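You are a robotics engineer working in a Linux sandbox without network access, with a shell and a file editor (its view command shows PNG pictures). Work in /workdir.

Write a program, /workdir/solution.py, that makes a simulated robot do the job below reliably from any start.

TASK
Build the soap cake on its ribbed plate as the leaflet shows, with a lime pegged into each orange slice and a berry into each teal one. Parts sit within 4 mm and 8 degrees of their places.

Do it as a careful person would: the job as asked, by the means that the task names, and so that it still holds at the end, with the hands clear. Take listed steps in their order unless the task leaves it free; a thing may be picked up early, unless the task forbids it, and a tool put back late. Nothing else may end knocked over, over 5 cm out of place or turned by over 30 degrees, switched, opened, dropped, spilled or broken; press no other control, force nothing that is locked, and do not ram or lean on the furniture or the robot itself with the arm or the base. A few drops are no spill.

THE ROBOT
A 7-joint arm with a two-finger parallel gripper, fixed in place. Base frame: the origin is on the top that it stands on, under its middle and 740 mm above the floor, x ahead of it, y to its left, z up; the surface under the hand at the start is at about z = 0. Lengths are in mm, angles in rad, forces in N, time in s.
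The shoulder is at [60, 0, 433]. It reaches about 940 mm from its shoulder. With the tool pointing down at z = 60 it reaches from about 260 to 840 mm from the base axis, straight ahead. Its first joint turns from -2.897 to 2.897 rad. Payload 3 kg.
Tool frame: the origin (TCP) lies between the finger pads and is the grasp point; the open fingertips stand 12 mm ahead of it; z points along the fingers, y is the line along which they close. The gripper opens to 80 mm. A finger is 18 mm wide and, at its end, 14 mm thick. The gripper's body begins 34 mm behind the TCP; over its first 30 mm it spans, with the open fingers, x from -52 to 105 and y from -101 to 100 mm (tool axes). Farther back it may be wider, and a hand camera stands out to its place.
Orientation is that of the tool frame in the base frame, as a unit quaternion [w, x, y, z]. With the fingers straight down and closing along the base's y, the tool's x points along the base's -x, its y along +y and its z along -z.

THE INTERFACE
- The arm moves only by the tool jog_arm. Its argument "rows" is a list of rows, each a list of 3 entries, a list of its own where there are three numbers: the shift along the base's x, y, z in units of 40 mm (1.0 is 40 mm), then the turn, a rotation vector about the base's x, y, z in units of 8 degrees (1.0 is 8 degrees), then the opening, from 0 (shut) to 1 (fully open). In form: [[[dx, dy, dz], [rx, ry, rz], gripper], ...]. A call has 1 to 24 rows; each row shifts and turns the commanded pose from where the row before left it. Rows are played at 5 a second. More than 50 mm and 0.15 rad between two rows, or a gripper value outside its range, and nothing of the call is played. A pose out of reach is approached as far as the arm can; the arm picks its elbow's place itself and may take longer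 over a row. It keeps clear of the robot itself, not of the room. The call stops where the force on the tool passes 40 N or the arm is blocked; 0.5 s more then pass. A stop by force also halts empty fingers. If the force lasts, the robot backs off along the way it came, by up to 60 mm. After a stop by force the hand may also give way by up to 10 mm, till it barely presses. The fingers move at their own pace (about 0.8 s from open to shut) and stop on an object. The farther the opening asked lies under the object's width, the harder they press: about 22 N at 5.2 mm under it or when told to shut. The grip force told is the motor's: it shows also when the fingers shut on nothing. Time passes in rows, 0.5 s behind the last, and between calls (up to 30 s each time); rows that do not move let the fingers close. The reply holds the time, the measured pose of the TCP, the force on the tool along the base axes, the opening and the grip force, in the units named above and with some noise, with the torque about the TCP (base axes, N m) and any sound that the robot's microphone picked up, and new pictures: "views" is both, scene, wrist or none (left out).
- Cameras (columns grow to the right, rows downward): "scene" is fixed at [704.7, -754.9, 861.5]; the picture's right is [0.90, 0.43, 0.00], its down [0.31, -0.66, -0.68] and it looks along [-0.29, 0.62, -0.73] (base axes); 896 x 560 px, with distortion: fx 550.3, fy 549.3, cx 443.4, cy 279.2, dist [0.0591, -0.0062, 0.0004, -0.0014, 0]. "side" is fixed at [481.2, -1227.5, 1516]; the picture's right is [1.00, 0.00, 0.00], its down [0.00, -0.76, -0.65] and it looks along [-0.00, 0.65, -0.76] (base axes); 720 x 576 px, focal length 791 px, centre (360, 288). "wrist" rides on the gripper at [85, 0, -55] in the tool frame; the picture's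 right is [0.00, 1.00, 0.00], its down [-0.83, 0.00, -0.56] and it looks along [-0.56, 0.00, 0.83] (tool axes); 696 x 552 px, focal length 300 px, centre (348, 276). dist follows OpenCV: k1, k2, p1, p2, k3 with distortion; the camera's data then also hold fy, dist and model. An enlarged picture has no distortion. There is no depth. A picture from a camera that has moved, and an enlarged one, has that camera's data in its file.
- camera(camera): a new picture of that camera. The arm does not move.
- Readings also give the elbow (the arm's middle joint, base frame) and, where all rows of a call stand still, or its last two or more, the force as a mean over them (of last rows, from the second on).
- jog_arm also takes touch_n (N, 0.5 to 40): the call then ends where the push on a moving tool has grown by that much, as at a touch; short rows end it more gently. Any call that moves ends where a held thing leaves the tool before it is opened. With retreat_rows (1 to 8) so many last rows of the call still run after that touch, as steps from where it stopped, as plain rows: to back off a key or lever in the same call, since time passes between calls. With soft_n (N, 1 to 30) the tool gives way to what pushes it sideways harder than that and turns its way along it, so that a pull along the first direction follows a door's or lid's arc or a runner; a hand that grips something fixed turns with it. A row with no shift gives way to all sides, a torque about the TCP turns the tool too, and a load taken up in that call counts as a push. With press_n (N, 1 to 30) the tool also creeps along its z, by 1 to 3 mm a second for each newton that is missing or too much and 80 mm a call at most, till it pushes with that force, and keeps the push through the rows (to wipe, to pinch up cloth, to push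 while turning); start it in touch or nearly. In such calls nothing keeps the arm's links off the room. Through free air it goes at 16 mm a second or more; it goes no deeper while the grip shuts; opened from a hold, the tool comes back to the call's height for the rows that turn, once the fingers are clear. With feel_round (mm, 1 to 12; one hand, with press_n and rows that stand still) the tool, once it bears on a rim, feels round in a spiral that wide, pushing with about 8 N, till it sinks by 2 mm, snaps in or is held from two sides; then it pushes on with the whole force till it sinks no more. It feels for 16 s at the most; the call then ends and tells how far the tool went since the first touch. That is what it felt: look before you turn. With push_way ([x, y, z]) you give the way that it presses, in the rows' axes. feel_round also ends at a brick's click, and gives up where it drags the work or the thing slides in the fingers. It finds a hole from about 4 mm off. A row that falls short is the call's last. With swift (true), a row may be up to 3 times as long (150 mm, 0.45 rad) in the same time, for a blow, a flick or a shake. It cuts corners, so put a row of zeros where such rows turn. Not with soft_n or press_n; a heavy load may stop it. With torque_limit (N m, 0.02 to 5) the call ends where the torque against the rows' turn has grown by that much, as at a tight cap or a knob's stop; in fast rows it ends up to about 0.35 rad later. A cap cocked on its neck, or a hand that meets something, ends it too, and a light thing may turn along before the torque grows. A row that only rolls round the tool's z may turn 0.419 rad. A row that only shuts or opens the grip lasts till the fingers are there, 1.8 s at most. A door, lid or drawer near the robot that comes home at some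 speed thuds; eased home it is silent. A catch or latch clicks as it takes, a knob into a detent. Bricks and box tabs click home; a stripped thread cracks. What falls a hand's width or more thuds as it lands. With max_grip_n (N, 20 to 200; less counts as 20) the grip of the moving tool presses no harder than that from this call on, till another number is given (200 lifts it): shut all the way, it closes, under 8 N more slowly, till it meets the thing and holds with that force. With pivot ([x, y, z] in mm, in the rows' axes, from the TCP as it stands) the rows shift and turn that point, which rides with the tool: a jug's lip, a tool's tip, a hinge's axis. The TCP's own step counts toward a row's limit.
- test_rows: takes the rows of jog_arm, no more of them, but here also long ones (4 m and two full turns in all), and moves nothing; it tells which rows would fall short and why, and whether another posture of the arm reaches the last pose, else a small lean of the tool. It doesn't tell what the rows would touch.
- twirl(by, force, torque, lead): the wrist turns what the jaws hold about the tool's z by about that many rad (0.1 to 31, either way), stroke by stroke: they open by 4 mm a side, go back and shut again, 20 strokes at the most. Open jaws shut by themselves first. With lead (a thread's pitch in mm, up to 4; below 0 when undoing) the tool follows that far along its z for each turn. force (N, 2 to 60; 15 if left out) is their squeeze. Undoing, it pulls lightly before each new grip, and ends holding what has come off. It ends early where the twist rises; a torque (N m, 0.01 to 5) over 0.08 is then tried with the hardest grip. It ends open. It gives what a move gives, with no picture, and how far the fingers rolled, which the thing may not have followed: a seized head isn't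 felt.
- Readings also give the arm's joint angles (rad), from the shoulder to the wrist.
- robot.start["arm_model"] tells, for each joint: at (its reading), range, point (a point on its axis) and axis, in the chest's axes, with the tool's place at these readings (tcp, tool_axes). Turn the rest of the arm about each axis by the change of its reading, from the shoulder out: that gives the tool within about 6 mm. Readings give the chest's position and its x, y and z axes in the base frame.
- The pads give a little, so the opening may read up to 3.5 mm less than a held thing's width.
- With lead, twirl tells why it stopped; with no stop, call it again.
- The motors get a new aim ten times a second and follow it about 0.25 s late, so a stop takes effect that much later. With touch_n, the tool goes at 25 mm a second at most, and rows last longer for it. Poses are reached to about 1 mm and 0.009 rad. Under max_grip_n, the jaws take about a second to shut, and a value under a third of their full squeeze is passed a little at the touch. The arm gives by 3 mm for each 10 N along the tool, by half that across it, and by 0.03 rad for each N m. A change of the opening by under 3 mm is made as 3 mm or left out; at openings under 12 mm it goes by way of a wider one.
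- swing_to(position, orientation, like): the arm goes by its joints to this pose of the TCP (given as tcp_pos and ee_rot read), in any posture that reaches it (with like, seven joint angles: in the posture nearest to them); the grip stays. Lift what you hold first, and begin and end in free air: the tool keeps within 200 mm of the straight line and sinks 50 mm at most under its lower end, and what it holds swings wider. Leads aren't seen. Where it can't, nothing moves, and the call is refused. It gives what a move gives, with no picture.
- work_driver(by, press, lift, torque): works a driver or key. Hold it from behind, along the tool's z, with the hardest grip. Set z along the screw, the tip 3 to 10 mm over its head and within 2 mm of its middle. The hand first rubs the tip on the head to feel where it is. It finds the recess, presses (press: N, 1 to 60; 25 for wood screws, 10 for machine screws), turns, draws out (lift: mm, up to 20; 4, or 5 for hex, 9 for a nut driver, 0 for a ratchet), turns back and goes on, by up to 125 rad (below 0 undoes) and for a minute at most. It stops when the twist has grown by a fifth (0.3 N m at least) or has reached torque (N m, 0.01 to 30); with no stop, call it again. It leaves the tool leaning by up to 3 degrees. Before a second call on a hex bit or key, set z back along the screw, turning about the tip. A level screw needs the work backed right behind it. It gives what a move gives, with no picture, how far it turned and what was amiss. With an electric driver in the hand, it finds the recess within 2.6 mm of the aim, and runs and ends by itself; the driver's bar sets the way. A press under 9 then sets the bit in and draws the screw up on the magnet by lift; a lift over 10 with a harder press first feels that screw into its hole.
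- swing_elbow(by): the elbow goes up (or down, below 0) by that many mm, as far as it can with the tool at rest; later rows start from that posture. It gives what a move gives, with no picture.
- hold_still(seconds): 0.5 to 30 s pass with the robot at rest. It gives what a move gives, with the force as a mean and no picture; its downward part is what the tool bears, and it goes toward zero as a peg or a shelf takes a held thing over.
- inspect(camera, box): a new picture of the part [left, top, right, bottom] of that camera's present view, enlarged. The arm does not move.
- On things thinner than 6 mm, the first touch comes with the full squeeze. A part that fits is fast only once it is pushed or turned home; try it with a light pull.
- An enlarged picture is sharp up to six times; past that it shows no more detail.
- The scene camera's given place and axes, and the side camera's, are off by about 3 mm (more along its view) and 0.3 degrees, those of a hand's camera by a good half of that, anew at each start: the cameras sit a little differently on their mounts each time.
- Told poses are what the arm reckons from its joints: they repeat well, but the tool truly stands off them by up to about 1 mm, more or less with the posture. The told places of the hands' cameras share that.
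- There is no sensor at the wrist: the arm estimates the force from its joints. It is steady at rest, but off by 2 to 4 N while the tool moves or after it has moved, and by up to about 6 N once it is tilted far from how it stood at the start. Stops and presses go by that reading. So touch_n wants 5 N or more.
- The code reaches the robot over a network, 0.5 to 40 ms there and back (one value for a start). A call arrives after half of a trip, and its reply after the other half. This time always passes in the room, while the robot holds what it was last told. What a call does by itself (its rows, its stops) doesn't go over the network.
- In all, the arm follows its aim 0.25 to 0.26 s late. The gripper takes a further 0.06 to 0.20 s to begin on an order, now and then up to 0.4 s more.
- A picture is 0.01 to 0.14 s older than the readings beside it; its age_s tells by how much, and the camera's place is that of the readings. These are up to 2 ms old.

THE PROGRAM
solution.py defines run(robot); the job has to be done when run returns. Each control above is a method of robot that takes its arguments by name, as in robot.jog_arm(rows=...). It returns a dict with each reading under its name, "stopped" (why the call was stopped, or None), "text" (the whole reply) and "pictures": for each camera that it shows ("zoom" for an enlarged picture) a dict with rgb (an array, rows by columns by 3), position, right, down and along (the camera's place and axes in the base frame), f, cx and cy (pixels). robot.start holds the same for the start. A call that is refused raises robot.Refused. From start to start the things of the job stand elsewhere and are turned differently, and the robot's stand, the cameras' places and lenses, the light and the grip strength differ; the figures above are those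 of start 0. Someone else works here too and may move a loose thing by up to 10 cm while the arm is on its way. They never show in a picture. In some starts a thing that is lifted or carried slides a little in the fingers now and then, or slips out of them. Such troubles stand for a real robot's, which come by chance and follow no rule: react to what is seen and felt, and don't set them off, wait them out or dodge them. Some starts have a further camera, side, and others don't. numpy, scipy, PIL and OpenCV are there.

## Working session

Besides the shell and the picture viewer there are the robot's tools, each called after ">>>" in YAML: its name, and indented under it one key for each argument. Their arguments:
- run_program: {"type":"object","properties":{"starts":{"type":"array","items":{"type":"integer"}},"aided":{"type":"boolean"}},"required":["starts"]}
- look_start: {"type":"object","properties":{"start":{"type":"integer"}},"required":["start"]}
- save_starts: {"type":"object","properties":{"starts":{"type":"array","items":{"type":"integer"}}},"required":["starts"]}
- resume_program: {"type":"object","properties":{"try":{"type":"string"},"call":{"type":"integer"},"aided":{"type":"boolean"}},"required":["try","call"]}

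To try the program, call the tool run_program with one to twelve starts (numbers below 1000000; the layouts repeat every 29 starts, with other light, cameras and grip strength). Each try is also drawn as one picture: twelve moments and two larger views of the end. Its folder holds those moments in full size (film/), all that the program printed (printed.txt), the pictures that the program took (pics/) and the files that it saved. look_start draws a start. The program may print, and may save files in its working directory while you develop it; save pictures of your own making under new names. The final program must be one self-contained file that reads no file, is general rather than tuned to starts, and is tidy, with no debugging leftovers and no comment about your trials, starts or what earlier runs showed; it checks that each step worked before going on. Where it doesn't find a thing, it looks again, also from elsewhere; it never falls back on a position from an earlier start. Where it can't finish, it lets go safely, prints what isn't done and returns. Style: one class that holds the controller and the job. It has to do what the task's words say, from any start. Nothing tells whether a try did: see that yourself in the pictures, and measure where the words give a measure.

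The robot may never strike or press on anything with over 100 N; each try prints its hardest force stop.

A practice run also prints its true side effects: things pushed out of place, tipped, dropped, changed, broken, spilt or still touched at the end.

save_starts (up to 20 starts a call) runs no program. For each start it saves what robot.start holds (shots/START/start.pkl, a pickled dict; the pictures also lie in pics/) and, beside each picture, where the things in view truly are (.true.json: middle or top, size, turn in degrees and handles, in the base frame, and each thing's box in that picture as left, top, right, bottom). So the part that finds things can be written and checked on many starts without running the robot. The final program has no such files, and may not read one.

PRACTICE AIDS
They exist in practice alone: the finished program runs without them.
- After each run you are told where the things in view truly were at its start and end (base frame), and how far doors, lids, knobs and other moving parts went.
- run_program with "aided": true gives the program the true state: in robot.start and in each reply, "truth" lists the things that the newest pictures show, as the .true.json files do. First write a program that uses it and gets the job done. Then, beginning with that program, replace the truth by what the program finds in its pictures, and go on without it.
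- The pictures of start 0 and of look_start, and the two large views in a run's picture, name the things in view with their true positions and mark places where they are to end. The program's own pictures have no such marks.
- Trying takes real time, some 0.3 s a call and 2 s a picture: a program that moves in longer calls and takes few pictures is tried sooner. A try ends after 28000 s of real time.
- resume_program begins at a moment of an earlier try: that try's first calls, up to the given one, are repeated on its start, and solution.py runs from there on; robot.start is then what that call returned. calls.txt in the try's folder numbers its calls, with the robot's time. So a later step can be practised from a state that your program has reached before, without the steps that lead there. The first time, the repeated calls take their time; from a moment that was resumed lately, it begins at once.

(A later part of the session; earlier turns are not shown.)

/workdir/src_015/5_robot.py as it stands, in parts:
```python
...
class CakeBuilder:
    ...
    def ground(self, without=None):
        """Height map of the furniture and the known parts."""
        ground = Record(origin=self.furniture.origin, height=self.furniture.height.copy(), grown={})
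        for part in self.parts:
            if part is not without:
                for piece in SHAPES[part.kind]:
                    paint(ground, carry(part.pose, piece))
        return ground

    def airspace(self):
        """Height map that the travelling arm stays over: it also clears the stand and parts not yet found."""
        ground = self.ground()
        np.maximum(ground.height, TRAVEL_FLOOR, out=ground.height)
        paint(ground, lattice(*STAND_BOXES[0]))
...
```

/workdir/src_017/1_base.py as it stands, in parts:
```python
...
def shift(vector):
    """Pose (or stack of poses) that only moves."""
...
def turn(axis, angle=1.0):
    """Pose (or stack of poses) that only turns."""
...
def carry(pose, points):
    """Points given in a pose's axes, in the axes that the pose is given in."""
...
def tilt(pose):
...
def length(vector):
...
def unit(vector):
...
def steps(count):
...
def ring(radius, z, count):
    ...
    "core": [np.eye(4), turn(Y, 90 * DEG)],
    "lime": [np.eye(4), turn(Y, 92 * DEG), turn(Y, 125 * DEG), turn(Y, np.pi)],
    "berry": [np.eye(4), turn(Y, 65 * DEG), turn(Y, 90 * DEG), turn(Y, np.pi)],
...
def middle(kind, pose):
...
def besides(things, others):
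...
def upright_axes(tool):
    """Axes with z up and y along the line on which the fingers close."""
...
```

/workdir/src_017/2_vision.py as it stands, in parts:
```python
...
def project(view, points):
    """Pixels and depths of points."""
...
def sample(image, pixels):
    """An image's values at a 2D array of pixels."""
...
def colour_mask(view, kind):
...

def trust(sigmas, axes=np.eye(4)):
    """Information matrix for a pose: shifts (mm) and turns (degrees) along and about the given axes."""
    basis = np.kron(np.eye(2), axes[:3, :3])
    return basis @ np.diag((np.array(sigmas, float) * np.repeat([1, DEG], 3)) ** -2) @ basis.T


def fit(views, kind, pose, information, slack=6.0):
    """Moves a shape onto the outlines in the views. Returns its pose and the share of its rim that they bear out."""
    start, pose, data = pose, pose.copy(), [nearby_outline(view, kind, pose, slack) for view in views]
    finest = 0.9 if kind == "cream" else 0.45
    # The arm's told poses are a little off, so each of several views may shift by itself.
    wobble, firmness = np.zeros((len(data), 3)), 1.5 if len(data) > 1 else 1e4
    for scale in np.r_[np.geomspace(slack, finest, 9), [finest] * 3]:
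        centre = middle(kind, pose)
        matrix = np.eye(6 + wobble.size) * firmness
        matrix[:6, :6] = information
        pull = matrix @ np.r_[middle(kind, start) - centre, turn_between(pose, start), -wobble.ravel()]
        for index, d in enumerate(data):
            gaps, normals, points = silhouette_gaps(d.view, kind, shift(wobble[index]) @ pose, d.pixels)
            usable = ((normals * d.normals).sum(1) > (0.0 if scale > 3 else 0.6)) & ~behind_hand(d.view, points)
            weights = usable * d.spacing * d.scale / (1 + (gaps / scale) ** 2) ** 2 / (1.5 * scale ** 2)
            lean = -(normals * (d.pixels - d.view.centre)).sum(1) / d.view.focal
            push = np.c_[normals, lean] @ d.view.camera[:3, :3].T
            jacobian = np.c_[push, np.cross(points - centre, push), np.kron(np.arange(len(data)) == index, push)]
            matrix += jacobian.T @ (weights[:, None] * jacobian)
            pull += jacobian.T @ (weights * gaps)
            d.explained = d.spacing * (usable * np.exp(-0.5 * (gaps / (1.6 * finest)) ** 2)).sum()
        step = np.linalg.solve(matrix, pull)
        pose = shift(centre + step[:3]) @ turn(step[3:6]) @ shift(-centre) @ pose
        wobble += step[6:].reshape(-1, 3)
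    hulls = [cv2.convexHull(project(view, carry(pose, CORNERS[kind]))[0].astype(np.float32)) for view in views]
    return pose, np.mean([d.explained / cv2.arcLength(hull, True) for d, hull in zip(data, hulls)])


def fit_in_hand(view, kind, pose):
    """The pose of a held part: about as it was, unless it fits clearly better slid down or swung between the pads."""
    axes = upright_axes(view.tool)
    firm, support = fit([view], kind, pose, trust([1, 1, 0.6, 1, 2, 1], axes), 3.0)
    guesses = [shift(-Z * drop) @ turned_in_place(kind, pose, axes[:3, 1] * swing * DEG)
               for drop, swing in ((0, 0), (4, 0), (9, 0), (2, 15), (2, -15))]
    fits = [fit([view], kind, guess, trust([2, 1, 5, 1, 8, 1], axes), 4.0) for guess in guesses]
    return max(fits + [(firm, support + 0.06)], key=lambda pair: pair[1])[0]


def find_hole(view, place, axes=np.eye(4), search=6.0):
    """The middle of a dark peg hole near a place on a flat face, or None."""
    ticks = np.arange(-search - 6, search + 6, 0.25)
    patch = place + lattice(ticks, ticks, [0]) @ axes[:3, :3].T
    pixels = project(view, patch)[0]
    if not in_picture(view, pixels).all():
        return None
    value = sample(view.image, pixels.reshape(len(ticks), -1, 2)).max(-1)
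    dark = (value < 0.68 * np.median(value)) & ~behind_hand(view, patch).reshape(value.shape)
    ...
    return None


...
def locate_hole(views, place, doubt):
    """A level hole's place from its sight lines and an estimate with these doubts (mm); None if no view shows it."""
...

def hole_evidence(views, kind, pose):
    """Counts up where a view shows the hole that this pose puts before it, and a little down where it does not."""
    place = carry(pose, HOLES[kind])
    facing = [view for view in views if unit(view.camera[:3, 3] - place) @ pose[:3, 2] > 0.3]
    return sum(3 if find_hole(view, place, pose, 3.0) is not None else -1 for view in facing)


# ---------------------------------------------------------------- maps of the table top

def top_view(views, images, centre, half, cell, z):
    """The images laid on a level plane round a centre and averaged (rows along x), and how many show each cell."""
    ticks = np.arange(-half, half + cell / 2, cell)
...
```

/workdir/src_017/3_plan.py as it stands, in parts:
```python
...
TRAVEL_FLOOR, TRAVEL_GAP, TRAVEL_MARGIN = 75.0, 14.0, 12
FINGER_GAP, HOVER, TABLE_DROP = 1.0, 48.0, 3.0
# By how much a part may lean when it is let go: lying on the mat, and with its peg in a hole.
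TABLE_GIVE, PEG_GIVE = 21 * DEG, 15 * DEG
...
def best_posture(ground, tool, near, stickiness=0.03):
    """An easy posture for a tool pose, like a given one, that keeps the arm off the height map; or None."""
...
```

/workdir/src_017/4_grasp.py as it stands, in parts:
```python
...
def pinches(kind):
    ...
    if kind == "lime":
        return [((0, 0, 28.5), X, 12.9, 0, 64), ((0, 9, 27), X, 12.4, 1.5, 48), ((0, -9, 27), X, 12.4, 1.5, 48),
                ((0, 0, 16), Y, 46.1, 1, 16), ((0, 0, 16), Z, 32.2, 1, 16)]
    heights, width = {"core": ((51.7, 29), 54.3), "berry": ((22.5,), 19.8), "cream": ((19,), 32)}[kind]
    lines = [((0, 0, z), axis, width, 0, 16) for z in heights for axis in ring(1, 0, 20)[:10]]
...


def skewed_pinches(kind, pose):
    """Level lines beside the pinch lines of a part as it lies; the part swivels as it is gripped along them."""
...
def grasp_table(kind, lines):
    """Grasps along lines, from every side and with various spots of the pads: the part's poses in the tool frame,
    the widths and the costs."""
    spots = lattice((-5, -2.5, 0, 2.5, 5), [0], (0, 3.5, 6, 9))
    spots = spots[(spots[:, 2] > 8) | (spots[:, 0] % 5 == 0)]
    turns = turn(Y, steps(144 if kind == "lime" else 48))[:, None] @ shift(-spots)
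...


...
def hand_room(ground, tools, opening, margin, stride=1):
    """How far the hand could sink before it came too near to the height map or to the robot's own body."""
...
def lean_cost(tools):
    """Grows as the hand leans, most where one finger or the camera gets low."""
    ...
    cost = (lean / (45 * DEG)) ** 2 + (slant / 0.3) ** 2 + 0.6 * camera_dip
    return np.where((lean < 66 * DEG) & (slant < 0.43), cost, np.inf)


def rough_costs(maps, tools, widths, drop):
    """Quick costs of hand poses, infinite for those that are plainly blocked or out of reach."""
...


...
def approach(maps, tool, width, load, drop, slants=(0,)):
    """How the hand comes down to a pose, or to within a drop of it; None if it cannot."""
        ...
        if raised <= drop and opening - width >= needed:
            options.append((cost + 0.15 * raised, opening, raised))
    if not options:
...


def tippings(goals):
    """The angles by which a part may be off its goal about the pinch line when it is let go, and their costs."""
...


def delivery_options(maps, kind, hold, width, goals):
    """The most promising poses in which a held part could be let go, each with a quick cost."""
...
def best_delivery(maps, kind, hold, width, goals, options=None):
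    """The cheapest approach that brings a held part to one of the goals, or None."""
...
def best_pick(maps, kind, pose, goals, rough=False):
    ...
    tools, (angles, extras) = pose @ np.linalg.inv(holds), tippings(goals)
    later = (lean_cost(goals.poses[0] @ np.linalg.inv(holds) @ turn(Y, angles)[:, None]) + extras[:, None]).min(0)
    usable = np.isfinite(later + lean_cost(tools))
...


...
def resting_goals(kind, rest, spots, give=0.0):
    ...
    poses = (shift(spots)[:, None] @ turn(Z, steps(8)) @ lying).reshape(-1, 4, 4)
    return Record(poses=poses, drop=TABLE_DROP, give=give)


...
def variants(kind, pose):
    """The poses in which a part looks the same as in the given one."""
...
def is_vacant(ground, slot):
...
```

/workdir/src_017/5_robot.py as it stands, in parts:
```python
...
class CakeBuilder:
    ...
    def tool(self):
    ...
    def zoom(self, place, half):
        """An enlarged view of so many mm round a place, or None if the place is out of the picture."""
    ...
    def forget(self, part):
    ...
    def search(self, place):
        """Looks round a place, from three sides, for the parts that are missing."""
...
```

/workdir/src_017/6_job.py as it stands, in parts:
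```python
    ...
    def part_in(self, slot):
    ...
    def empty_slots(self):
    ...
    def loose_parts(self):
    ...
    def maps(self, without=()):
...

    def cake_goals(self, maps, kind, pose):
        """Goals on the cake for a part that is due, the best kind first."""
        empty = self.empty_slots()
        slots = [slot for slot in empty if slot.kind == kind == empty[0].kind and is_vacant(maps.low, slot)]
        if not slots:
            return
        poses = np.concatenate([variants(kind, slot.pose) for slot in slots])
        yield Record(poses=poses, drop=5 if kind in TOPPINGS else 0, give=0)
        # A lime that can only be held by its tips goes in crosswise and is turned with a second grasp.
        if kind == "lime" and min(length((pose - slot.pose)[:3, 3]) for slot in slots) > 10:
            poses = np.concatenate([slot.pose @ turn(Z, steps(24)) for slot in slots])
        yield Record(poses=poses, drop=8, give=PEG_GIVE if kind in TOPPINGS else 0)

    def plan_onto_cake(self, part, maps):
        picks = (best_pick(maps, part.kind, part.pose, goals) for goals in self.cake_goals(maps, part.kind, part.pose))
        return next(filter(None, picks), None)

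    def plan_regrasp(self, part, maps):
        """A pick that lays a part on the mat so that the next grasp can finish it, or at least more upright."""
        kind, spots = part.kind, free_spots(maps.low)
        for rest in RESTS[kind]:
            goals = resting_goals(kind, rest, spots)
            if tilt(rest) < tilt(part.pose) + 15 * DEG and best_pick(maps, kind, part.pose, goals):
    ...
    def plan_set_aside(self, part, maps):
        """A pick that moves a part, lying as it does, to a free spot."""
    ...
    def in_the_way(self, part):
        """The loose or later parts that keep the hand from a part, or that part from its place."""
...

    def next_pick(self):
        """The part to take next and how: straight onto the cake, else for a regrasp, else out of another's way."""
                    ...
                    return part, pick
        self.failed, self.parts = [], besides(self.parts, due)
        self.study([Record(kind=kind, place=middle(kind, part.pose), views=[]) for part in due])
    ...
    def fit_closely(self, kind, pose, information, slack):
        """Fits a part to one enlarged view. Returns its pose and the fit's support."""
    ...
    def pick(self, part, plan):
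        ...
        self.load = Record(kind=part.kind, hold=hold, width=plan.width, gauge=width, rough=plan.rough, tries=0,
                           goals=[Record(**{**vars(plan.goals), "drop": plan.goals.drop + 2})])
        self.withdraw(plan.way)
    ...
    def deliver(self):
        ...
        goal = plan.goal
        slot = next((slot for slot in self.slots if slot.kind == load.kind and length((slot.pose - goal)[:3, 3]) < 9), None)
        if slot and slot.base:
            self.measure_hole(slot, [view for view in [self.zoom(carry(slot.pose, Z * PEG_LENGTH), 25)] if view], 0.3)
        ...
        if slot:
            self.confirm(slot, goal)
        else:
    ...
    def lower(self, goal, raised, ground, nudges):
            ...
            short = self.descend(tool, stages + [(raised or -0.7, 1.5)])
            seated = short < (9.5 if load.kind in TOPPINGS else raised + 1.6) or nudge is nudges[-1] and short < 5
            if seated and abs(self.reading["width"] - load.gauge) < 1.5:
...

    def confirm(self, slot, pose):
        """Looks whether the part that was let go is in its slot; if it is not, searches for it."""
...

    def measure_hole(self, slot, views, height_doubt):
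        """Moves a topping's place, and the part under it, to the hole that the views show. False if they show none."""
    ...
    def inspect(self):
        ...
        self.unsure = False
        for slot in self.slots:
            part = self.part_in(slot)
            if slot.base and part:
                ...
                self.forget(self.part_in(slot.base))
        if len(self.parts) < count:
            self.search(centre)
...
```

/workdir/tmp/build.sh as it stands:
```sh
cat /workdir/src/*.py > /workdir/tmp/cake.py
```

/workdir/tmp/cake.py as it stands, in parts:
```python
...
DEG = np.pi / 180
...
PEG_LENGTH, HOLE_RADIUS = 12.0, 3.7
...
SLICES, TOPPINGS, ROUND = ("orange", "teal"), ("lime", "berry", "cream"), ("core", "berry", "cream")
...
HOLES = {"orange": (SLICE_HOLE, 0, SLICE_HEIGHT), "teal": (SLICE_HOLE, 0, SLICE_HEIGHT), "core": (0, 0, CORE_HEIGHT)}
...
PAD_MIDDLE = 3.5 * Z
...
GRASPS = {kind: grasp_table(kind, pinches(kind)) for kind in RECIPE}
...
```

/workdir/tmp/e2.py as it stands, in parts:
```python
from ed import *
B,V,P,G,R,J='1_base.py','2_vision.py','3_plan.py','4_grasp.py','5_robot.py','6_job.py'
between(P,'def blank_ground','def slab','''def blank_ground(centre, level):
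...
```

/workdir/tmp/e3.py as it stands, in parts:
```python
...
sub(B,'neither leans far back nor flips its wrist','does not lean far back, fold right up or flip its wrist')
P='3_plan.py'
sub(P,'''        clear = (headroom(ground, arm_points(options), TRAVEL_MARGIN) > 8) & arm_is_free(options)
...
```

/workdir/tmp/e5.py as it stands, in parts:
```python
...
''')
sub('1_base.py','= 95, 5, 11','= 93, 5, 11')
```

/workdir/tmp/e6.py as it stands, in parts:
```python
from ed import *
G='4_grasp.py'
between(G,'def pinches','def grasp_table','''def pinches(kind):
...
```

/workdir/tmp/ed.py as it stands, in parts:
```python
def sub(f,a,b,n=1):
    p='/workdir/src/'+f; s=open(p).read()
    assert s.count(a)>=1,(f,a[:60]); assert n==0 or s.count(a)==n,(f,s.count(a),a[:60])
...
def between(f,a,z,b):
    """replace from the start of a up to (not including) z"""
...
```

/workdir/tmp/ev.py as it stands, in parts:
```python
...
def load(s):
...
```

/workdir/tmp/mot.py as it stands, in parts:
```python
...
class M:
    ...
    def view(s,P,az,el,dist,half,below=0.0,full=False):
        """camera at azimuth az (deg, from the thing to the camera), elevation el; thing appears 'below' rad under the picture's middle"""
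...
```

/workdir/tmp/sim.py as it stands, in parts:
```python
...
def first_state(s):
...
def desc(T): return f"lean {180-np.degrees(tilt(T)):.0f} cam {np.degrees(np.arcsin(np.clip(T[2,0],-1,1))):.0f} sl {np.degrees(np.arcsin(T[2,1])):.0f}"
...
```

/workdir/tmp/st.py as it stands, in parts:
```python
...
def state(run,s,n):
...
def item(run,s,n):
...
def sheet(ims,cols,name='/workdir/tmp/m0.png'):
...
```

View /workdir/tmp/m0.png

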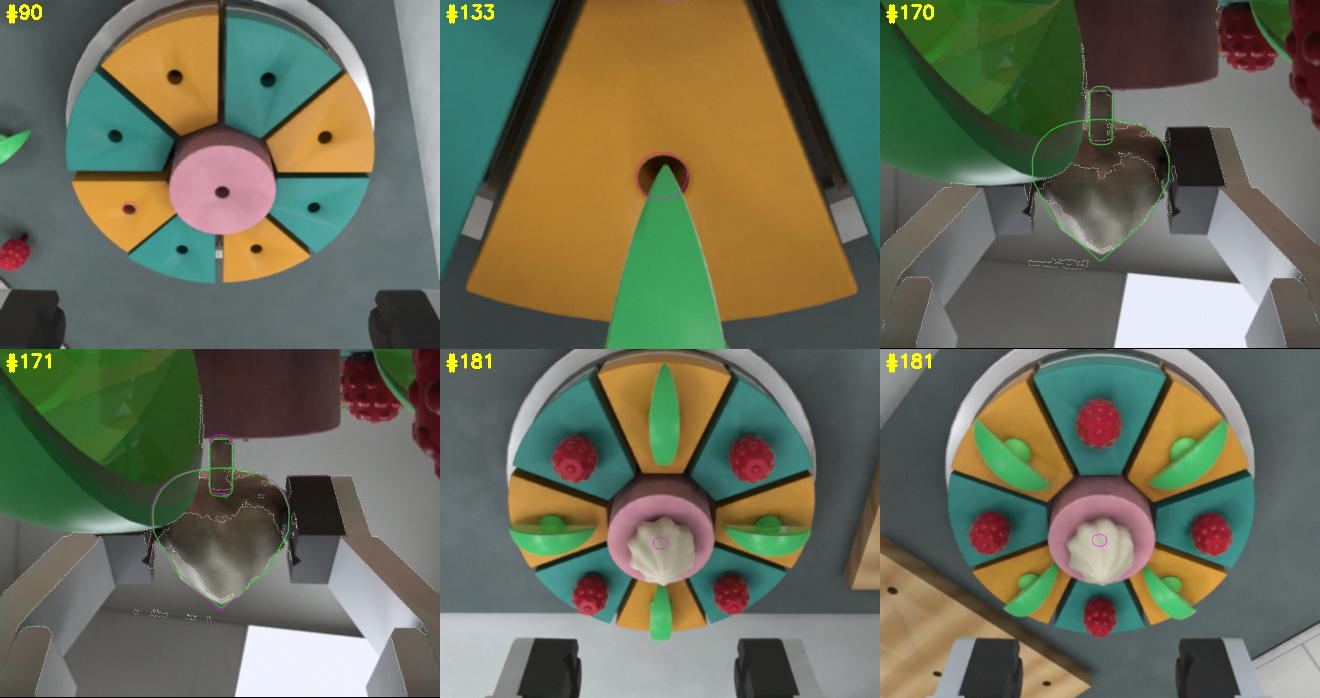

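```bash
cd /workdir/tmp && cat ed.py && cat > e20.py <<'EOF'
from ed import *
V,P,G,R,J=['/workdir/src/'+n for n in ('2_vision.py','3_plan.py','4_grasp.py','5_robot.py','6_job.py')]
# --- in-hand fit
between(V,'def trust(','def fit(views','''def trust(sigmas, axes=np.eye(4), lever=(0, 0, 0)):
    """Information matrix for a pose: shifts (mm) and turns (degrees) along and about the given axes.

    The shifts are those of the point that lies by a lever off the part's middle."""
    motion = np.eye(6)
    motion[:3, 3:] = np.cross(np.eye(3), lever).T
    basis = motion.T @ np.kron(np.eye(2), axes[:3, :3])
    return basis @ np.diag((np.array(sigmas, float) * np.repeat([1, DEG], 3)) ** -2) @ basis.T


''')
between(V,'def fit_in_hand(','def find_hole(','''def fit_in_hand(view, kind, pose):
    """The pose of a held part: about as it was, unless it fits clearly better slid, swung or rolled between the pads."""
    axes, pads = upright_axes(view.tool), carry(view.tool, PAD_MIDDLE)
    lever, rolls = pads - middle(kind, pose), kind == "lime"
    firm, support = fit([view], kind, pose, trust([1, 0.4, 0.6, 3 if rolls else 1, 2, 1], axes, lever), 3.0)
    slips = [(0, 0, 0), (4, 0, 0), (9, 0, 0), (2, 15, 0), (2, -15, 0)] + [(0, 0, 12), (0, 0, -12)] * rolls
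    guesses = [shift(pads - Z * drop) @ turn(axes[:3, :2] @ (roll, swing), DEG) @ shift(-pads) @ pose
               for drop, swing, roll in slips]
    fits = [fit([view], kind, guess, trust([3, 0.6, 5, 6 if rolls else 1, 8, 1], axes, lever), 4.0) for guess in guesses]
    return max(fits + [(firm, support + 0.06)], key=lambda pair: pair[1])[0]


''')
EOF
cp -r ../src ../src_tmp_backup 2>/dev/null; python e20.py && sh build.sh && cat > p4.py <<'EOF'
from st import *
import re,types
old=types.ModuleType('old'); exec(open('/workdir/runs/017_start4/cake_used.py').read(),old.__dict__)
def rel(v,k,T):
    H=np.linalg.inv(v.tool)@T; return f"({H[0,3]:.1f},{H[1,3]:.1f}) r{np.degrees(np.arcsin(H[1,2])):.0f}"
kind=sys.argv[1]
for s in map(int,sys.argv[2:]):
    out=[]; prev=None
    for l in open(f'/workdir/runs/017_start{s}/log.txt'):
        if 'PICK' in l: prev=None; out.append('\n  ') if f'PICK {kind}' in l else None
        m=re.search(rf'check_load {kind} #(\d+)',l)
        if m:
            d=item('017',s,int(m[1])); v=d.views[0]; start=d.before if prev is None else v.tool@prev
            T=fit_in_hand(v,kind,start); prev=np.linalg.inv(v.tool)@T
            sup=fit([v],kind,T,np.eye(6)*1e6,1.0)[1]; so=fit([v],kind,d.after,np.eye(6)*1e6,1.0)[1]
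            out.append(f"{rel(v,kind,d.after)} s{so:.2f} > {rel(v,kind,T)} s{sup:.2f} | ")
    print(s,''.join(out)[:int(1500 if s==4 else 700)])
EOF
python p4.py lime 4 3 5 8
```

```text
def sub(f,a,b,n=1):
    p='/workdir/src/'+f; s=open(p).read()
    assert s.count(a)>=1,(f,a[:60]); assert n==0 or s.count(a)==n,(f,s.count(a),a[:60])
    open(p,'w').write(s.replace(a,b))
def between(f,a,z,b):
    """replace from the start of a up to (not including) z"""
    p='/workdir/src/'+f; s=open(p).read(); i=s.index(a); j=s.index(z,i+1) if z else len(s)
    open(p,'w').write(s[:i]+b+s[j:])Traceback (most recent call last):
  File "/workdir/tmp/e20.py", line 4, in <module>
    between(V,'def trust(','def fit(views','''def trust(sigmas, axes=np.eye(4), lever=(0, 0, 0)):
    ~~~~~~~^^^^^^^^^^^^^^^^^^^^^^^^^^^^^^^^^^^^^^^^^^^^^^^^^^^^^^^^^^^^^^^^^^^^^^^^^^^^^^^^^^^^^^
        """Information matrix for a pose: shifts (mm) and turns (degrees) along and about the given axes.
        ^^^^^^^^^^^^^^^^^^^^^^^^^^^^^^^^^^^^^^^^^^^^^^^^^^^^^^^^^^^^^^^^^^^^^^^^^^^^^^^^^^^^^^^^^^^^^^^^^
    ...<7 lines>...
    
    
    ''')
    ^^^^
  File "/workdir/tmp/ed.py", line 7, in between
    p='/workdir/src/'+f; s=open(p).read(); i=s.index(a); j=s.index(z,i+1) if z else len(s)
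                           ~~~~^^^
FileNotFoundError: [Errno 2] No such file or directory: '/workdir/src//workdir/src/2_vision.py'
python3.13: can't open file '/workdir/tmp/p4.py': [Errno 2] No such file or directory
```

```bash
cd /workdir/tmp && rm -rf ../src_tmp_backup && sed -i "s#\['/workdir/src/'+n for n in#[n for n in#" e20.py && python e20.py && sh build.sh && cat > p4.py <<'EOF'
from st import *
import re,types
def rel(v,k,T):
    H=np.linalg.inv(v.tool)@T; return f"({H[0,3]:.1f},{H[1,3]:.1f}) r{np.degrees(np.arcsin(H[1,2])):.0f}"
kind=sys.argv[1]
for s in map(int,sys.argv[2:]):
    out=[]; prev=None
    for l in open(f'/workdir/runs/017_start{s}/log.txt'):
        if 'PICK' in l: prev=None; out.append('\n  ') if f'PICK {kind}' in l else None
        m=re.search(rf'check_load {kind} #(\d+)',l)
        if m:
            d=item('017',s,int(m[1])); v=d.views[0]; start=d.before if prev is None else v.tool@prev
            T=fit_in_hand(v,kind,start); prev=np.linalg.inv(v.tool)@T
            sup=fit([v],kind,T,np.eye(6)*1e6,1.0)[1]; so=fit([v],kind,d.after,np.eye(6)*1e6,1.0)[1]
            out.append(f"{rel(v,kind,d.after)} s{so:.2f} > {rel(v,kind,T)} s{sup:.2f} | ")
    print(s,''.join(out)[:int(700 if s==4 else 500)])
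EOF
python p4.py lime 4 3 5 8
```

```text
4 
  (-0.1,-0.4) r1 s0.60 > (0.4,-0.6) r1 s0.63 | (0.2,1.3) r-0 s0.55 > (0.0,3.6) r-6 s0.66 | (0.7,1.8) r-1 s0.50 > (0.6,4.1) r-7 s0.63 | (1.1,2.3) r-1 s0.53 > (1.2,4.6) r-8 s0.63 | (1.1,3.1) r-2 s0.45 > (1.4,6.4) r-11 s0.64 | (1.1,3.6) r-2 s0.40 > (1.9,7.3) r-13 s0.67 | (1.0,4.1) r-3 s0.38 > (2.1,8.2) r-15 s0.66 | (1.0,4.4) r-3 s0.37 > (2.6,8.5) r-16 s0.67 | (1.0,4.5) r-3 s0.36 > (2.8,8.7) r-16 s0.66 | (1.1,4.6) r-3 s0.38 > (3.2,9.3) r-17 s0.65 | (1.1,4.8) r-4 s0.36 > (3.5,9.0) r-17 s0.70 | (1.2,4.9) r-4 s0.34 > (3.4,9.0) r-17 s0.68 | (1.1,5.0) r-4 s0.35 > (3.6,9.1) r-17 s0.69 | (1.2,5.0) r-4 s0.37 > (3.9,9.2) r-17 s0.70 | (1.2,5.1) r-5 s0.37 > (4.0,9.2) r-17 s0.70 | (1.3,5.2) r-5 s0.36 > (4.
3 
  (-0.1,0.5) r-0 s0.60 > (-0.2,0.5) r-0 s0.60 | (-0.1,0.5) r-0 s0.60 > (-0.1,0.5) r-0 s0.60 | 
  (-1.6,0.0) r0 s0.59 > (-1.6,-0.1) r1 s0.59 | (-1.6,-0.1) r1 s0.62 > (-1.7,-0.3) r1 s0.59 | 
  (-16.1,0.1) r0 s0.50 > (-16.0,-0.2) r1 s0.51 | (-15.9,0.9) r-0 s0.50 > (-16.0,1.9) r-2 s0.50 | 
  (-0.4,0.4) r0 s0.60 > (-0.5,0.2) r1 s0.60 | (-0.4,0.4) r0 s0.58 > (-0.5,0.3) r0 s0.58 | 
5 
  (-0.1,-0.6) r0 s0.62 > (-0.1,-0.7) r1 s0.62 | (-0.4,-0.6) r1 s0.61 > (-0.5,-0.7) r1 s0.61 | 
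  (-0.5,-0.3) r0 s0.58 > (-0.6,-0.5) r0 s0.58 | (-0.9,-0.4) r0 s0.54 > (-1.0,-0.4) r0 s0.54 | 
  (-14.5,-0.2) r0 s0.50 > (-14.6,-0.3) r0 s0.51 | (-14.7,-0.3) r0 s0.50 > (-14.8,-0.4) r0 s0.50 | 
  (-13.8,-0.1) r-0 s0.55 > (-13.8,-0.2) r-0 s0.55 | (-13.8,-0.1) r-0 s0.53 > (-13.8,-0.2) r0 s0.53 | 
8 
  (0.7,0.3) r-1 s0.62 > (0.6,0.4) r-1 s0.62 | (0.1,0.3) r-1 s0.63 > (-0.1,0.3) r-1 s0.63 | 
  (-14.3,-0.0) r1 s0.80 > (-14.2,-0.5) r2 s0.77 | (-14.5,-0.0) r1 s0.77 > (-14.6,-0.1) r1 s0.78 | 
  
  (-0.6,-0.4) r0 s0.63 > (-0.6,-0.4) r1 s0.63 | (-0.5,-0.2) r0 s0.57 > (-0.6,-0.2) r0 s0.51 | 
  
  (-0.7,-0.1) r0 s0.61 > (-1.0,-0.2) r0 s0.62 | (-1.1,-0.0) r0 s0.60 > (-1.6,-0.1) r0 s0.59 | 
```

```bash
cd /workdir/tmp && cat > e21.py <<'EOF'
from ed import *
V,P,G,R,J=('2_vision.py','3_plan.py','4_grasp.py','5_robot.py','6_job.py')
between(G,'        return [((0, 0, 28.5), X, 12.9','    heights, width','''        faces = [((0, 0, 29.5), X, 12.9, 0, 64), ((0, 9, 28), X, 12.4, 1.5, 48), ((0, -9, 28), X, 12.4, 1.5, 48)]
        # A lime that lies flat has one tip a little higher than the other.
        tips = [((0, 0, 13), (slope, 1, 0), 46.1, 1, 16) for slope in (0.07, -0.07)]
        return faces + tips + [((0, 0, 16), Z, 32.2, 1, 16)]
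''')
sub(G,'''(0, 3.5, 6, 9))
    spots = spots[(spots[:, 2] > 8) |''','''(0, 3.5, 6, 8 if kind == "lime" else 9))
    spots = spots[(spots[:, 2] > 7) |''')
sub(G,'lean < 66 * DEG','lean < 82 * DEG')
sub(G,'''def rough_costs(''','''def drop_cost(height):
    """Grows with the height over its goal at which a part is let go."""
    height = np.maximum(height, 0)
    return 0.1 * height + (height / 6) ** 2


def rough_costs(''')
sub(G,'cost + 0.15 * raised, opening','cost + drop_cost(raised), opening')
between(G,'    later = (lean_cost(goals.poses[0]','    usable = ','''    ends = goals.poses[0] @ turn(holds[:, 1, :3], angles[:, None]) @ np.linalg.inv(holds)
    raised = goals.floor + FINGER_GAP - ends[..., 2, 3] + np.abs(ends[..., 2, :3]) @ (9, 0, 12)
    later = np.where(raised <= goals.drop, lean_cost(ends) + drop_cost(raised) + extras[:, None], np.inf).min(0)
''')
sub(G,'return Record(poses=poses, drop=TABLE_DROP, give=give)','return make_goals(poses, TABLE_DROP, give)')
sub(G,'''def tippings(''','''def make_goals(poses, drop, give=0.0, floor=-np.inf):
    """Poses for a part, the height and the lean at which it may be let go, and the level of a top under the fingers."""
    return Record(poses=poses, drop=drop, give=give, floor=floor)


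def tippings(''')
between(J,'    def cake_goals(','    def plan_onto_cake(','''    def cake_goals(self, maps, kind, pose):
        """Goals on the cake for a part that is due, the best kind first."""
        empty = self.empty_slots()
        vacant = [slot for slot in empty if is_vacant(maps.low, slot)]
        slots = [slot for slot in vacant if slot.kind == kind == empty[0].kind]
        if not slots:
            return
        poses = np.concatenate([variants(kind, slot.pose) for slot in slots])
        if kind not in TOPPINGS:
            yield from (make_goals(poses, drop) for drop in (0, 8))
            return
        floor = poses[:, 2, 3].min() + PEG_LENGTH
        yield make_goals(poses, 5, 0, floor)
        if kind != "lime" or pose[2, 3] > floor - 20 and tilt(pose) < 30 * DEG:
            yield make_goals(poses, PEG_DROP, PEG_GIVE, floor)
            return
        # A lime that can only be held by its tips goes crosswise into a hole and is set right with a second grasp.
        for slots in (slots, [slot for slot in vacant if slot.kind == "berry"]):
            poses = np.reshape([slot.pose @ turn(Z, steps(24)) for slot in slots], (-1, 4, 4))
            yield make_goals(poses, PEG_DROP, PEG_GIVE, floor)

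''')
sub(P,'FINGER_GAP, HOVER, TABLE_DROP = 1.0, 48.0, 3.0','FINGER_GAP, HOVER, TABLE_DROP, PEG_DROP = 1.0, 48.0, 3.0, 9.0')
between(J,'    def next_pick(','        self.failed, self.parts = [], besides','''    def attempts(self, due):
        """Planners with their parts: straight onto the cake, else for a regrasp, else out of the way."""
        lying = [part for part in due if part.kind in TOPPINGS and tilt(part.pose) > 60 * DEG]
        for part in due:
            yield self.plan_onto_cake, part
            if not besides([part], lying):
                yield self.plan_regrasp, part
        yield from ((self.plan_regrasp, part) for part in besides(due, lying))
        yield from ((self.plan_set_aside, other) for part in due for other in self.in_the_way(part))
        yield from ((self.plan_set_aside, part) for part in due)

    def next_pick(self):
        """The part to take next and how. Awkward parts go first, while there is a choice of places."""
        kind = self.empty_slots()[0].kind
        due = sorted((part for part in self.loose_parts() if part.kind == kind),
                     key=lambda part: (part.pose[2, 3] < 45, -round(tilt(part.pose), 1), -length(part.pose[:2, 3])))
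        for planner, part in self.attempts(due):
            plan = planner(part, self.maps([part]))
            if plan:
                return part, plan
''')
sub(J,'"drop": plan.goals.drop + 2})','"drop": plan.goals.drop + 1.5})')
between(J,'        slot = next((slot for slot in self.slots if slot.kind == load.kind and length','        if slot and slot.base:','''        slot = min(self.slots, key=lambda slot: length((slot.pose - goal)[:3, 3]))
        slot = slot if length((slot.pose - goal)[:3, 3]) < 9 else None
''')
sub(J,'self.confirm(slot, goal)','self.confirm(load.kind, goal)')
sub(J,'''short < (9.5 if load.kind in TOPPINGS else raised + 1.6) or nudge is nudges[-1] and short < 5''','''short < (max(9.5, raised + 1.1) if load.kind in TOPPINGS else raised + 1.6)
            seated |= nudge is nudges[-1] and short < 5''')
between(J,'    def confirm(','    def measure_hole(','''    def confirm(self, kind, pose):
        """Looks whether the part that was let go is in its slot; if it is not, searches for it."""
        place = pose[:3, 3]
        if kind in HOLES:
            hole = carry(pose, HOLES[kind])
            seen = locate_hole([view for view in [self.zoom(hole, 30)] if view], hole, (3, 3, 0.1))
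            pose = None if seen is None else shift(seen - hole) @ pose
        else:
            upright = shift(place) @ turn(Z, np.arctan2(pose[1, 0], pose[0, 0]))
            pose, support = self.fit_closely(kind, upright, trust([1, 1, 1, 2, 2, 10]), 4.0)
            pose = pose if support > 0.4 else None
        self.unsure |= pose is None or kind == "core" or len(self.empty_slots()) == 1
        if pose is None:
            self.search(place)
            raise RuntimeError(f"a {kind} part is not in its place")
        self.parts.append(Record(kind=kind, pose=pose))

''')
between(J,'        for slot in self.slots:\n            part = self.part_in(slot)','        if len(self.parts) < count:','''        for part in self.parts:
            if part.kind in TOPPINGS and length((part.pose - self.plate)[:2, 3]) < 80:
                part.pose, support = fit(views, part.kind, part.pose, trust([3, 3, 3, 4, 4, 10]), 4.0)
                if support < 0.35:
                    self.forget(part)
        ground = self.ground()
        for slot in self.slots:
            if slot.base and self.part_in(slot.base) and is_vacant(ground, slot) and not self.measure_hole(slot, views, 1):
                self.forget(self.part_in(slot.base))
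''')
between(V,'def hole_evidence(','# ---------------------------------------------------------------- maps of','''def hole_evidence(views, kind, pose):
    """Counts up where a view shows the hole that this pose puts before it, and down where it shows a bare face."""
    place, evidence = carry(pose, HOLES[kind]), 0.1 * pose[2, 2]
    for view in views:
        if unit(view.camera[:3, 3] - place) @ pose[:3, 2] > 0.3:
            bare = sample(colour_mask(view, kind), project(view, place + ring(2, 0, 6)[None] @ pose[:3, :3].T)[0]).mean()
            evidence += 3 if find_hole(view, place, pose, 3.0) is not None else -np.round(bare)
    return evidence


''')
EOF
python e21.py && sh build.sh && (python sim.py 18 4 13 > a.log 2>&1 & python sim.py 19 16 21 > b.log 2>&1; wait; cat a.log b.log)
```

```text
   teal [787 400  23] t13 c6.1 w53/79 [lean 33 cam -33 sl -5] -> cake t0 [lean 45 cam -45] up 0.0 1s
   lime [ 157 -125   26] t0 c5.3 w46/72 [lean 35 cam 35] -> cake t5 [lean 30 cam 30] up 6.4 6s
   berry [ 489 -139   26] t0 c0.1 w20/46 [lean 7 cam 7] -> [571 282] t0 [lean 7 cam 7] up 0.0 5s
   lime [ 455 -159   17] t95 c9.6 w46/60 [lean 15 cam 15] -> cake t15 [lean 65 cam -65] up 8.7 0s
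18 moves 21 left 0 35 s
   FAIL no grasp for any lime part [(array([224., -71.,  15.]), 96)] 3s
   missing lime
4 moves 19 left 0 19 s
   lime [438 -37  16] t96 c1.5 w46/72 [lean 1 cam -1] -> [654 172] t96 [lean 1 cam -1] up 0.0 12s
   lime [670 176  16] t92 c1.5 w32/58 [lean 2 cam -0 sl -2] -> [632 226] t92 [lean 2 cam -0 sl -2] up 0.0 11s
   lime [625 241  16] t92 c1.4 w32/58 [lean 2 cam -0 sl -2] -> [672 160] t92 [lean 2 cam -0 sl -2] up 0.0 12s
   lime [670 176  16] t92 c1.4 w32/58 [lean 2 cam -0 sl -2] -> [629 225] t92 [lean 2 cam -0 sl -2] up 0.0 12s
   lime [625 241  16] t92 c1.4 w32/58 [lean 2 cam -0 sl -2] -> [674 160] t92 [lean 2 cam -0 sl -2] up 0.0 12s
   lime [670 176  16] t92 c1.4 w32/58 [lean 2 cam -0 sl -2] -> [631 226] t92 [lean 2 cam -0 sl -2] up 0.0 12s
   lime [625 241  16] t92 c1.4 w32/58 [lean 2 cam -0 sl -2] -> [676 161] t92 [lean 2 cam -0 sl -2] up 0.0 11s
13 moves 18 left 7 90 s
   FAIL no grasp for any lime part [(array([471., -77.,  17.]), 92)] 2s
   missing lime
19 moves 19 left 0 19 s
   lime [195 -40  25] t0 c2.9 ROUGH w31/57 [lean 42 cam 42] -> [571 281] t0 [lean 42 cam 42] up 0.0 8s
16 moves 19 left 0 23 s
   orange [840 332  25] t20 c6.0 w54/80 [lean 40 cam 36 sl 14] -> cake t0 [lean 53 cam 53] up 0.0 0s
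   berry [501 -68  25] t0 c0.0 w20/46 [lean 0 cam -0] -> [569 285] t0 [lean 0 cam -0] up 0.0 10s
   berry [569 285  26] t0 c0.0 w20/46 [lean 0 cam -0] -> [624 240] t0 [lean 0 cam -0] up 0.0 8s
   lime [ 471 -131   15] t100 c1.1 w46/72 [lean 0 cam 0] -> [521 241] t100 [lean 0 cam 0] up 0.0 12s
   lime [ 505 -144   25] t0 c4.5 w46/56 [lean 25 cam 25] -> cake t0 [lean 25 cam 25] up 6.2 5s
   berry [624 240  26] t0 c0.0 w20/46 [lean 0 cam -0] -> [669 175] t0 [lean 0 cam -0] up 0.0 5s
   lime [534 250  16] t92 c1.5 w32/58 [lean 2 cam -0 sl 2] -> [563 300] t92 [lean 2 cam -0 sl 2] up 0.0 11s
   lime [569 285  16] t92 c1.4 w32/58 [lean 2 cam -0 sl 2] -> [618 345] t92 [lean 2 cam -0 sl 2] up 0.0 7s
   berry [669 175  26] t0 c0.0 w20/46 [lean 0 cam -0] -> [589 225] t0 [lean 0 cam -0] up 0.0 6s
   lime [624 330  16] t92 c1.4 w32/58 [lean 2 cam -0 sl 2] -> [659 145] t92 [lean 2 cam -0 sl 2] up 0.0 11s
   lime [664 130  16] t92 c1.4 w32/58 [lean 2 cam -0 sl 2] -> [636  76] t92 [lean 2 cam -0 sl 2] up 0.0 11s
   lime [639  60  16] t92 c1.4 w32/58 [lean 2 cam -0 sl 2] -> [661 146] t92 [lean 2 cam -0 sl 2] up 0.0 10s
21 moves 21 left 8 101 s
```

```bash
cd /workdir/tmp && cat > p5.py <<'EOF'
from st import *
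import re
s=int(sys.argv[1]); n=int(sys.argv[2]); b=state('017',s,n)
if len(sys.argv)>3:
    for p in list(b.parts):
        if p.kind=='lime' and tilt(p.pose)<1: b.forget(p)
part=[p for p in b.loose_parts() if p.kind=='lime' and tilt(p.pose)>1][0]; maps=b.maps([part]); pose=part.pose
print('tips z',carry(pose,[[0,23,13],[0,-23,13]])[:,2],'t',np.degrees(tilt(pose)))
holds,widths,costs=GRASPS['lime']; tools=pose@np.linalg.inv(holds)
sel=np.flatnonzero((widths>40)&np.isfinite(lean_cost(tools))&(np.abs(tools[:,2,1])<.04))
room=hand_room(maps.low,tools[sel],widths[sel]+8,2); sel,room=sel[room>-1.2],room[room>-1.2]
G=list(b.cake_goals(maps,'lime',pose))[1]; angles,extras=tippings(G)
ends=G.poses[0]@turn(holds[sel][:,1,:3],angles[:,None])@np.linalg.inv(holds[sel])
raised=G.floor+FINGER_GAP-ends[...,2,3]+np.abs(ends[...,2,:3])@(9,0,12); lean=180-np.degrees(tilt(ends))
raised[lean>82]=99
for k in np.argsort(raised.min(0))[:16]:
    i=sel[k]; a=raised[:,k].argmin(); spot=carry(holds[i],[0,0,13])
    opts=delivery_options(maps,'lime',holds[i],widths[i],G); d=opts and best_delivery(maps,'lime',holds[i],widths[i],G,opts)
    print(f"th1 {180-np.degrees(tilt(tools[i])):.0f} cam {np.sign(tools[i][2,0])} spot {spot[[0,2]]} room {room[k]:.1f} | raised {raised[a,k]:.1f} tip {np.degrees(angles[a]):.0f} th2 {lean[a,k]:.0f} opts {len(opts)}", f"{d.cost:.1f} up{d.raised:.1f}" if d else None)
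EOF
python p5.py 19 112; python p5.py 19 112 x
```

```text
tips z [18.48 15.09] t 93.12220094453659
th1 13 cam -1.0 spot [-5.  8.] room -0.5 | raised 4.6 tip 0 th2 80 opts 24 4.2 up4.6
th1 13 cam 1.0 spot [5. 8.] room -0.5 | raised 4.6 tip 0 th2 80 opts 6 7.2 up7.7
th1 8 cam -1.0 spot [-5.  8.] room 0.7 | raised 4.7 tip -5 th2 80 opts 20 4.5 up4.4
th1 8 cam 1.0 spot [5. 8.] room 0.7 | raised 4.7 tip 5 th2 80 opts 0 None
th1 16 cam -1.0 spot [-5.  8.] room -1.0 | raised 4.8 tip 0 th2 78 opts 24 4.0 up4.7
th1 16 cam 1.0 spot [5. 8.] room -1.0 | raised 4.8 tip 0 th2 78 opts 6 5.9 up5.2
th1 11 cam 1.0 spot [5. 8.] room 0.1 | raised 4.8 tip 5 th2 78 opts 0 None
th1 11 cam -1.0 spot [-5.  8.] room 0.1 | raised 4.8 tip -5 th2 78 opts 20 4.3 up4.5
th1 3 cam -1.0 spot [-5.  8.] room 1.9 | raised 4.8 tip -10 th2 80 opts 13 5.1 up4.3
th1 3 cam 1.0 spot [5. 8.] room 1.9 | raised 4.8 tip 10 th2 80 opts 0 None
th1 6 cam 1.0 spot [5. 8.] room 1.3 | raised 5.0 tip 10 th2 78 opts 0 None
th1 6 cam -1.0 spot [-5.  8.] room 1.3 | raised 5.0 tip -10 th2 78 opts 13 5.0 up4.5
th1 2 cam -1.0 spot [5. 8.] room 2.5 | raised 5.1 tip 15 th2 80 opts 0 None
th1 2 cam 1.0 spot [-5.  8.] room 2.5 | raised 5.1 tip -15 th2 80 opts 6 6.3 up4.4
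th1 3 cam 1.0 spot [5. 6.] room -0.1 | raised 5.2 tip 10 th2 80 opts 0 None
th1 3 cam -1.0 spot [-5.  6.] room -0.1 | raised 5.2 tip -10 th2 80 opts 12 5.3 up4.7
tips z [18.48 15.09] t 93.12220094453659
th1 13 cam 1.0 spot [5. 8.] room -0.5 | raised 4.6 tip 0 th2 80 opts 6 7.2 up7.7
th1 13 cam -1.0 spot [-5.  8.] room -0.5 | raised 4.6 tip 0 th2 80 opts 24 4.1 up4.6
th1 8 cam -1.0 spot [-5.  8.] room 0.7 | raised 4.6 tip -5 th2 80 opts 24 4.4 up4.4
th1 8 cam 1.0 spot [5. 8.] room 0.7 | raised 4.6 tip 5 th2 80 opts 0 None
th1 16 cam -1.0 spot [-5.  8.] room -1.0 | raised 4.7 tip 0 th2 78 opts 24 4.0 up4.8
th1 16 cam 1.0 spot [5. 8.] room -1.0 | raised 4.7 tip 0 th2 78 opts 6 5.9 up5.2
th1 11 cam 1.0 spot [5. 8.] room 0.1 | raised 4.7 tip 5 th2 78 opts 0 None
th1 11 cam -1.0 spot [-5.  8.] room 0.1 | raised 4.7 tip -5 th2 78 opts 24 4.3 up4.5
th1 3 cam -1.0 spot [-5.  8.] room 1.9 | raised 4.8 tip -10 th2 80 opts 24 5.1 up4.4
th1 3 cam 1.0 spot [5. 8.] room 1.9 | raised 4.8 tip 10 th2 80 opts 0 None
th1 6 cam 1.0 spot [5. 8.] room 1.3 | raised 4.9 tip 10 th2 78 opts 0 None
th1 6 cam -1.0 spot [-5.  8.] room 1.3 | raised 4.9 tip -10 th2 78 opts 24 4.9 up4.5
th1 2 cam -1.0 spot [5. 8.] room 2.5 | raised 5.0 tip 15 th2 80 opts 0 None
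th1 2 cam 1.0 spot [-5.  8.] room 2.5 | raised 5.0 tip -15 th2 80 opts 24 6.2 up4.4
th1 3 cam 1.0 spot [5. 6.] room -0.1 | raised 5.1 tip 10 th2 80 opts 0 None
th1 3 cam -1.0 spot [-5.  6.] room -0.1 | raised 5.1 tip -10 th2 80 opts 24 5.2 up4.7
```

```bash
cd /workdir/tmp && python - <<'EOF'
from ed import *
sub('1_base.py','turn(Y, 92 * DEG), turn(Y, 125 * DEG)','turn(Y, 94 * DEG) @ turn(Z, 4 * DEG), turn(Y, 125 * DEG)')
EOF
sh build.sh; cat > p6.py <<'EOF'
from sim import *
ims=[]
for s in map(int,sys.argv[1:]):
    b=first_state(s)
    for sl in b.slots:
        if not sl.base:
            c=[p for p in b.loose_parts() if p.kind==sl.kind]
            if c: c[0].pose=sl.pose
    for part in [p for p in b.loose_parts() if p.kind=='lime' and tilt(p.pose)>1]:
        pose=part.pose; c=middle('lime',pose)
        print(s,c,'tips z',carry(pose,[[0,23,13],[0,-23,13]])[:,2],'t',np.degrees(tilt(pose)))
        g=b.ground(); i,j=(c[:2]-g.origin).astype(int); im=cv2.applyColorMap(np.clip(g.height[i-110:i+110,j-110:j+110]*5,0,255).astype(np.uint8),cv2.COLORMAP_TURBO)[::-1,::-1,::-1]; ims.append(cv2.resize(im,(440,440),interpolation=0))
        for name,maps in (('all',b.maps([part])),('bare',b.maps(b.loose_parts()))):
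            for rough in (0,1):
                holds,widths,costs=grasp_table('lime',skewed_pinches('lime',pose)) if rough else GRASPS['lime']
                tools=pose@np.linalg.inv(holds); sel=np.flatnonzero(np.isfinite(lean_cost(tools))&(tilt(tools)>2.3))
                room=np.concatenate([hand_room(maps.low,tools[q],widths[q]+8,2,2) for q in np.array_split(sel,40)])
                print('  ',name,rough,{int(w):round(float(room[np.round(widths[sel])==w].max()),1) for w in np.unique(np.round(widths[sel]))})
        print('  onto',bool(b.plan_onto_cake(part,b.maps([part]))),'aside',bool(b.plan_set_aside(part,b.maps([part]))),'blockers',[p.kind for p in b.in_the_way(part)])
sheet(ims,3)
EOF
python p6.py 4 19 13
```

```text
4 [223.59 -70.92  15.36] tips z [14.64 16.85] t 96.9279702964927
   all 0 {32: -5.0, 46: -6.2}
   all 1 {33: -5.0, 34: -5.0, 45: 1.7, 46: 1.7}
   bare 0 {32: -5.0, 46: -6.2}
   bare 1 {33: -5.0, 34: -5.0, 45: 1.7, 46: 1.7}
  onto False aside False blockers []
19 [471.4  -76.56  16.71] tips z [18.58 15.16] t 92.80634125695626
   all 0 {32: -11.5, 46: -7.4}
   all 1 {32: -13.2, 33: -1.7, 45: -6.4, 46: -6.4}
   bare 0 {32: -11.5, 46: -2.9}
   bare 1 {32: -13.2, 33: -1.7, 45: 2.4, 46: 1.3}
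  onto False aside False blockers []
13 [438.31 -37.29  15.63] tips z [14.34 17.6 ] t 96.1704994202638
   all 0 {32: -27.7, 46: 1.7}
   all 1 {33: -14.3, 45: 1.8, 46: 1.9}
   bare 0 {32: -27.7, 46: 1.7}
   bare 1 {33: -14.3, 45: 1.8, 46: 1.9}
  onto False aside True blockers []
```

View /workdir/tmp/m0.png

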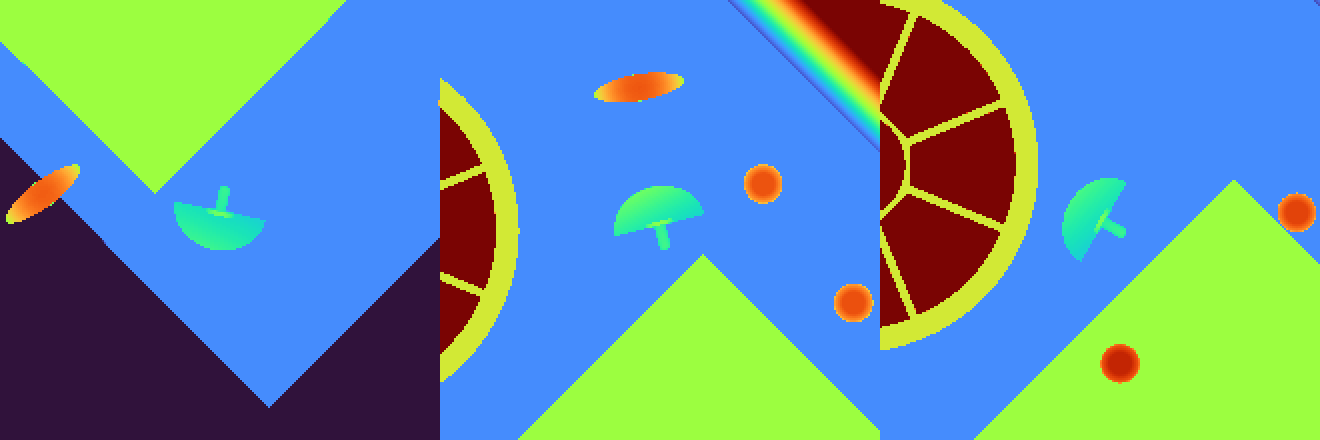

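```bash
cd /workdir/tmp && cat > p7.py <<'EOF'
from sim import *
s=int(sys.argv[1]); b=first_state(s)
for sl in b.slots:
    if not sl.base:
        c=[p for p in b.loose_parts() if p.kind==sl.kind]
        if c: c[0].pose=sl.pose
part=[p for p in b.loose_parts() if p.kind=='lime' and tilt(p.pose)>1][0]; pose=part.pose; maps=b.maps([part])
holds,widths,costs=grasp_table('lime',skewed_pinches('lime',pose)); tools=pose@np.linalg.inv(holds)
sel=np.flatnonzero(np.isfinite(lean_cost(tools))&(tilt(tools)>2.3))
room=np.concatenate([hand_room(maps.low,tools[q],widths[q]+8,2,1) for q in np.array_split(sel,40)]); sel=sel[room>0]; print(len(sel))
rc=rough_costs(maps,tools[sel],widths[sel],0); print('rough ok',np.isfinite(rc).sum())
for i in sel[:400:20]:
    T=tools[i]; print(desc(T),f'w{widths[i]:.1f}',[round(float(hand_room(maps.low,T,widths[i]+g,2)),1) for g in (0,6,8)],best_posture(maps.low,T,maps.near) is not None,approach(maps,T,widths[i],carry(holds[i],CORNERS['lime']),0,SLANTS) is not None)
EOF
python p7.py 4
```

```text
71
rough ok 66
lean 13 cam -13 sl -0 w45.8 [-2.6, -2.6, 0.9] False False
lean 5 cam -5 sl -0 w45.3 [0.9, 0.9, 0.9] False False
lean 1 cam -1 sl 0 w45.8 [1.7, 1.7, 1.7] False False
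lean 0 cam -0 sl 0 w45.3 [1.7, 1.7, 1.7] False False
```

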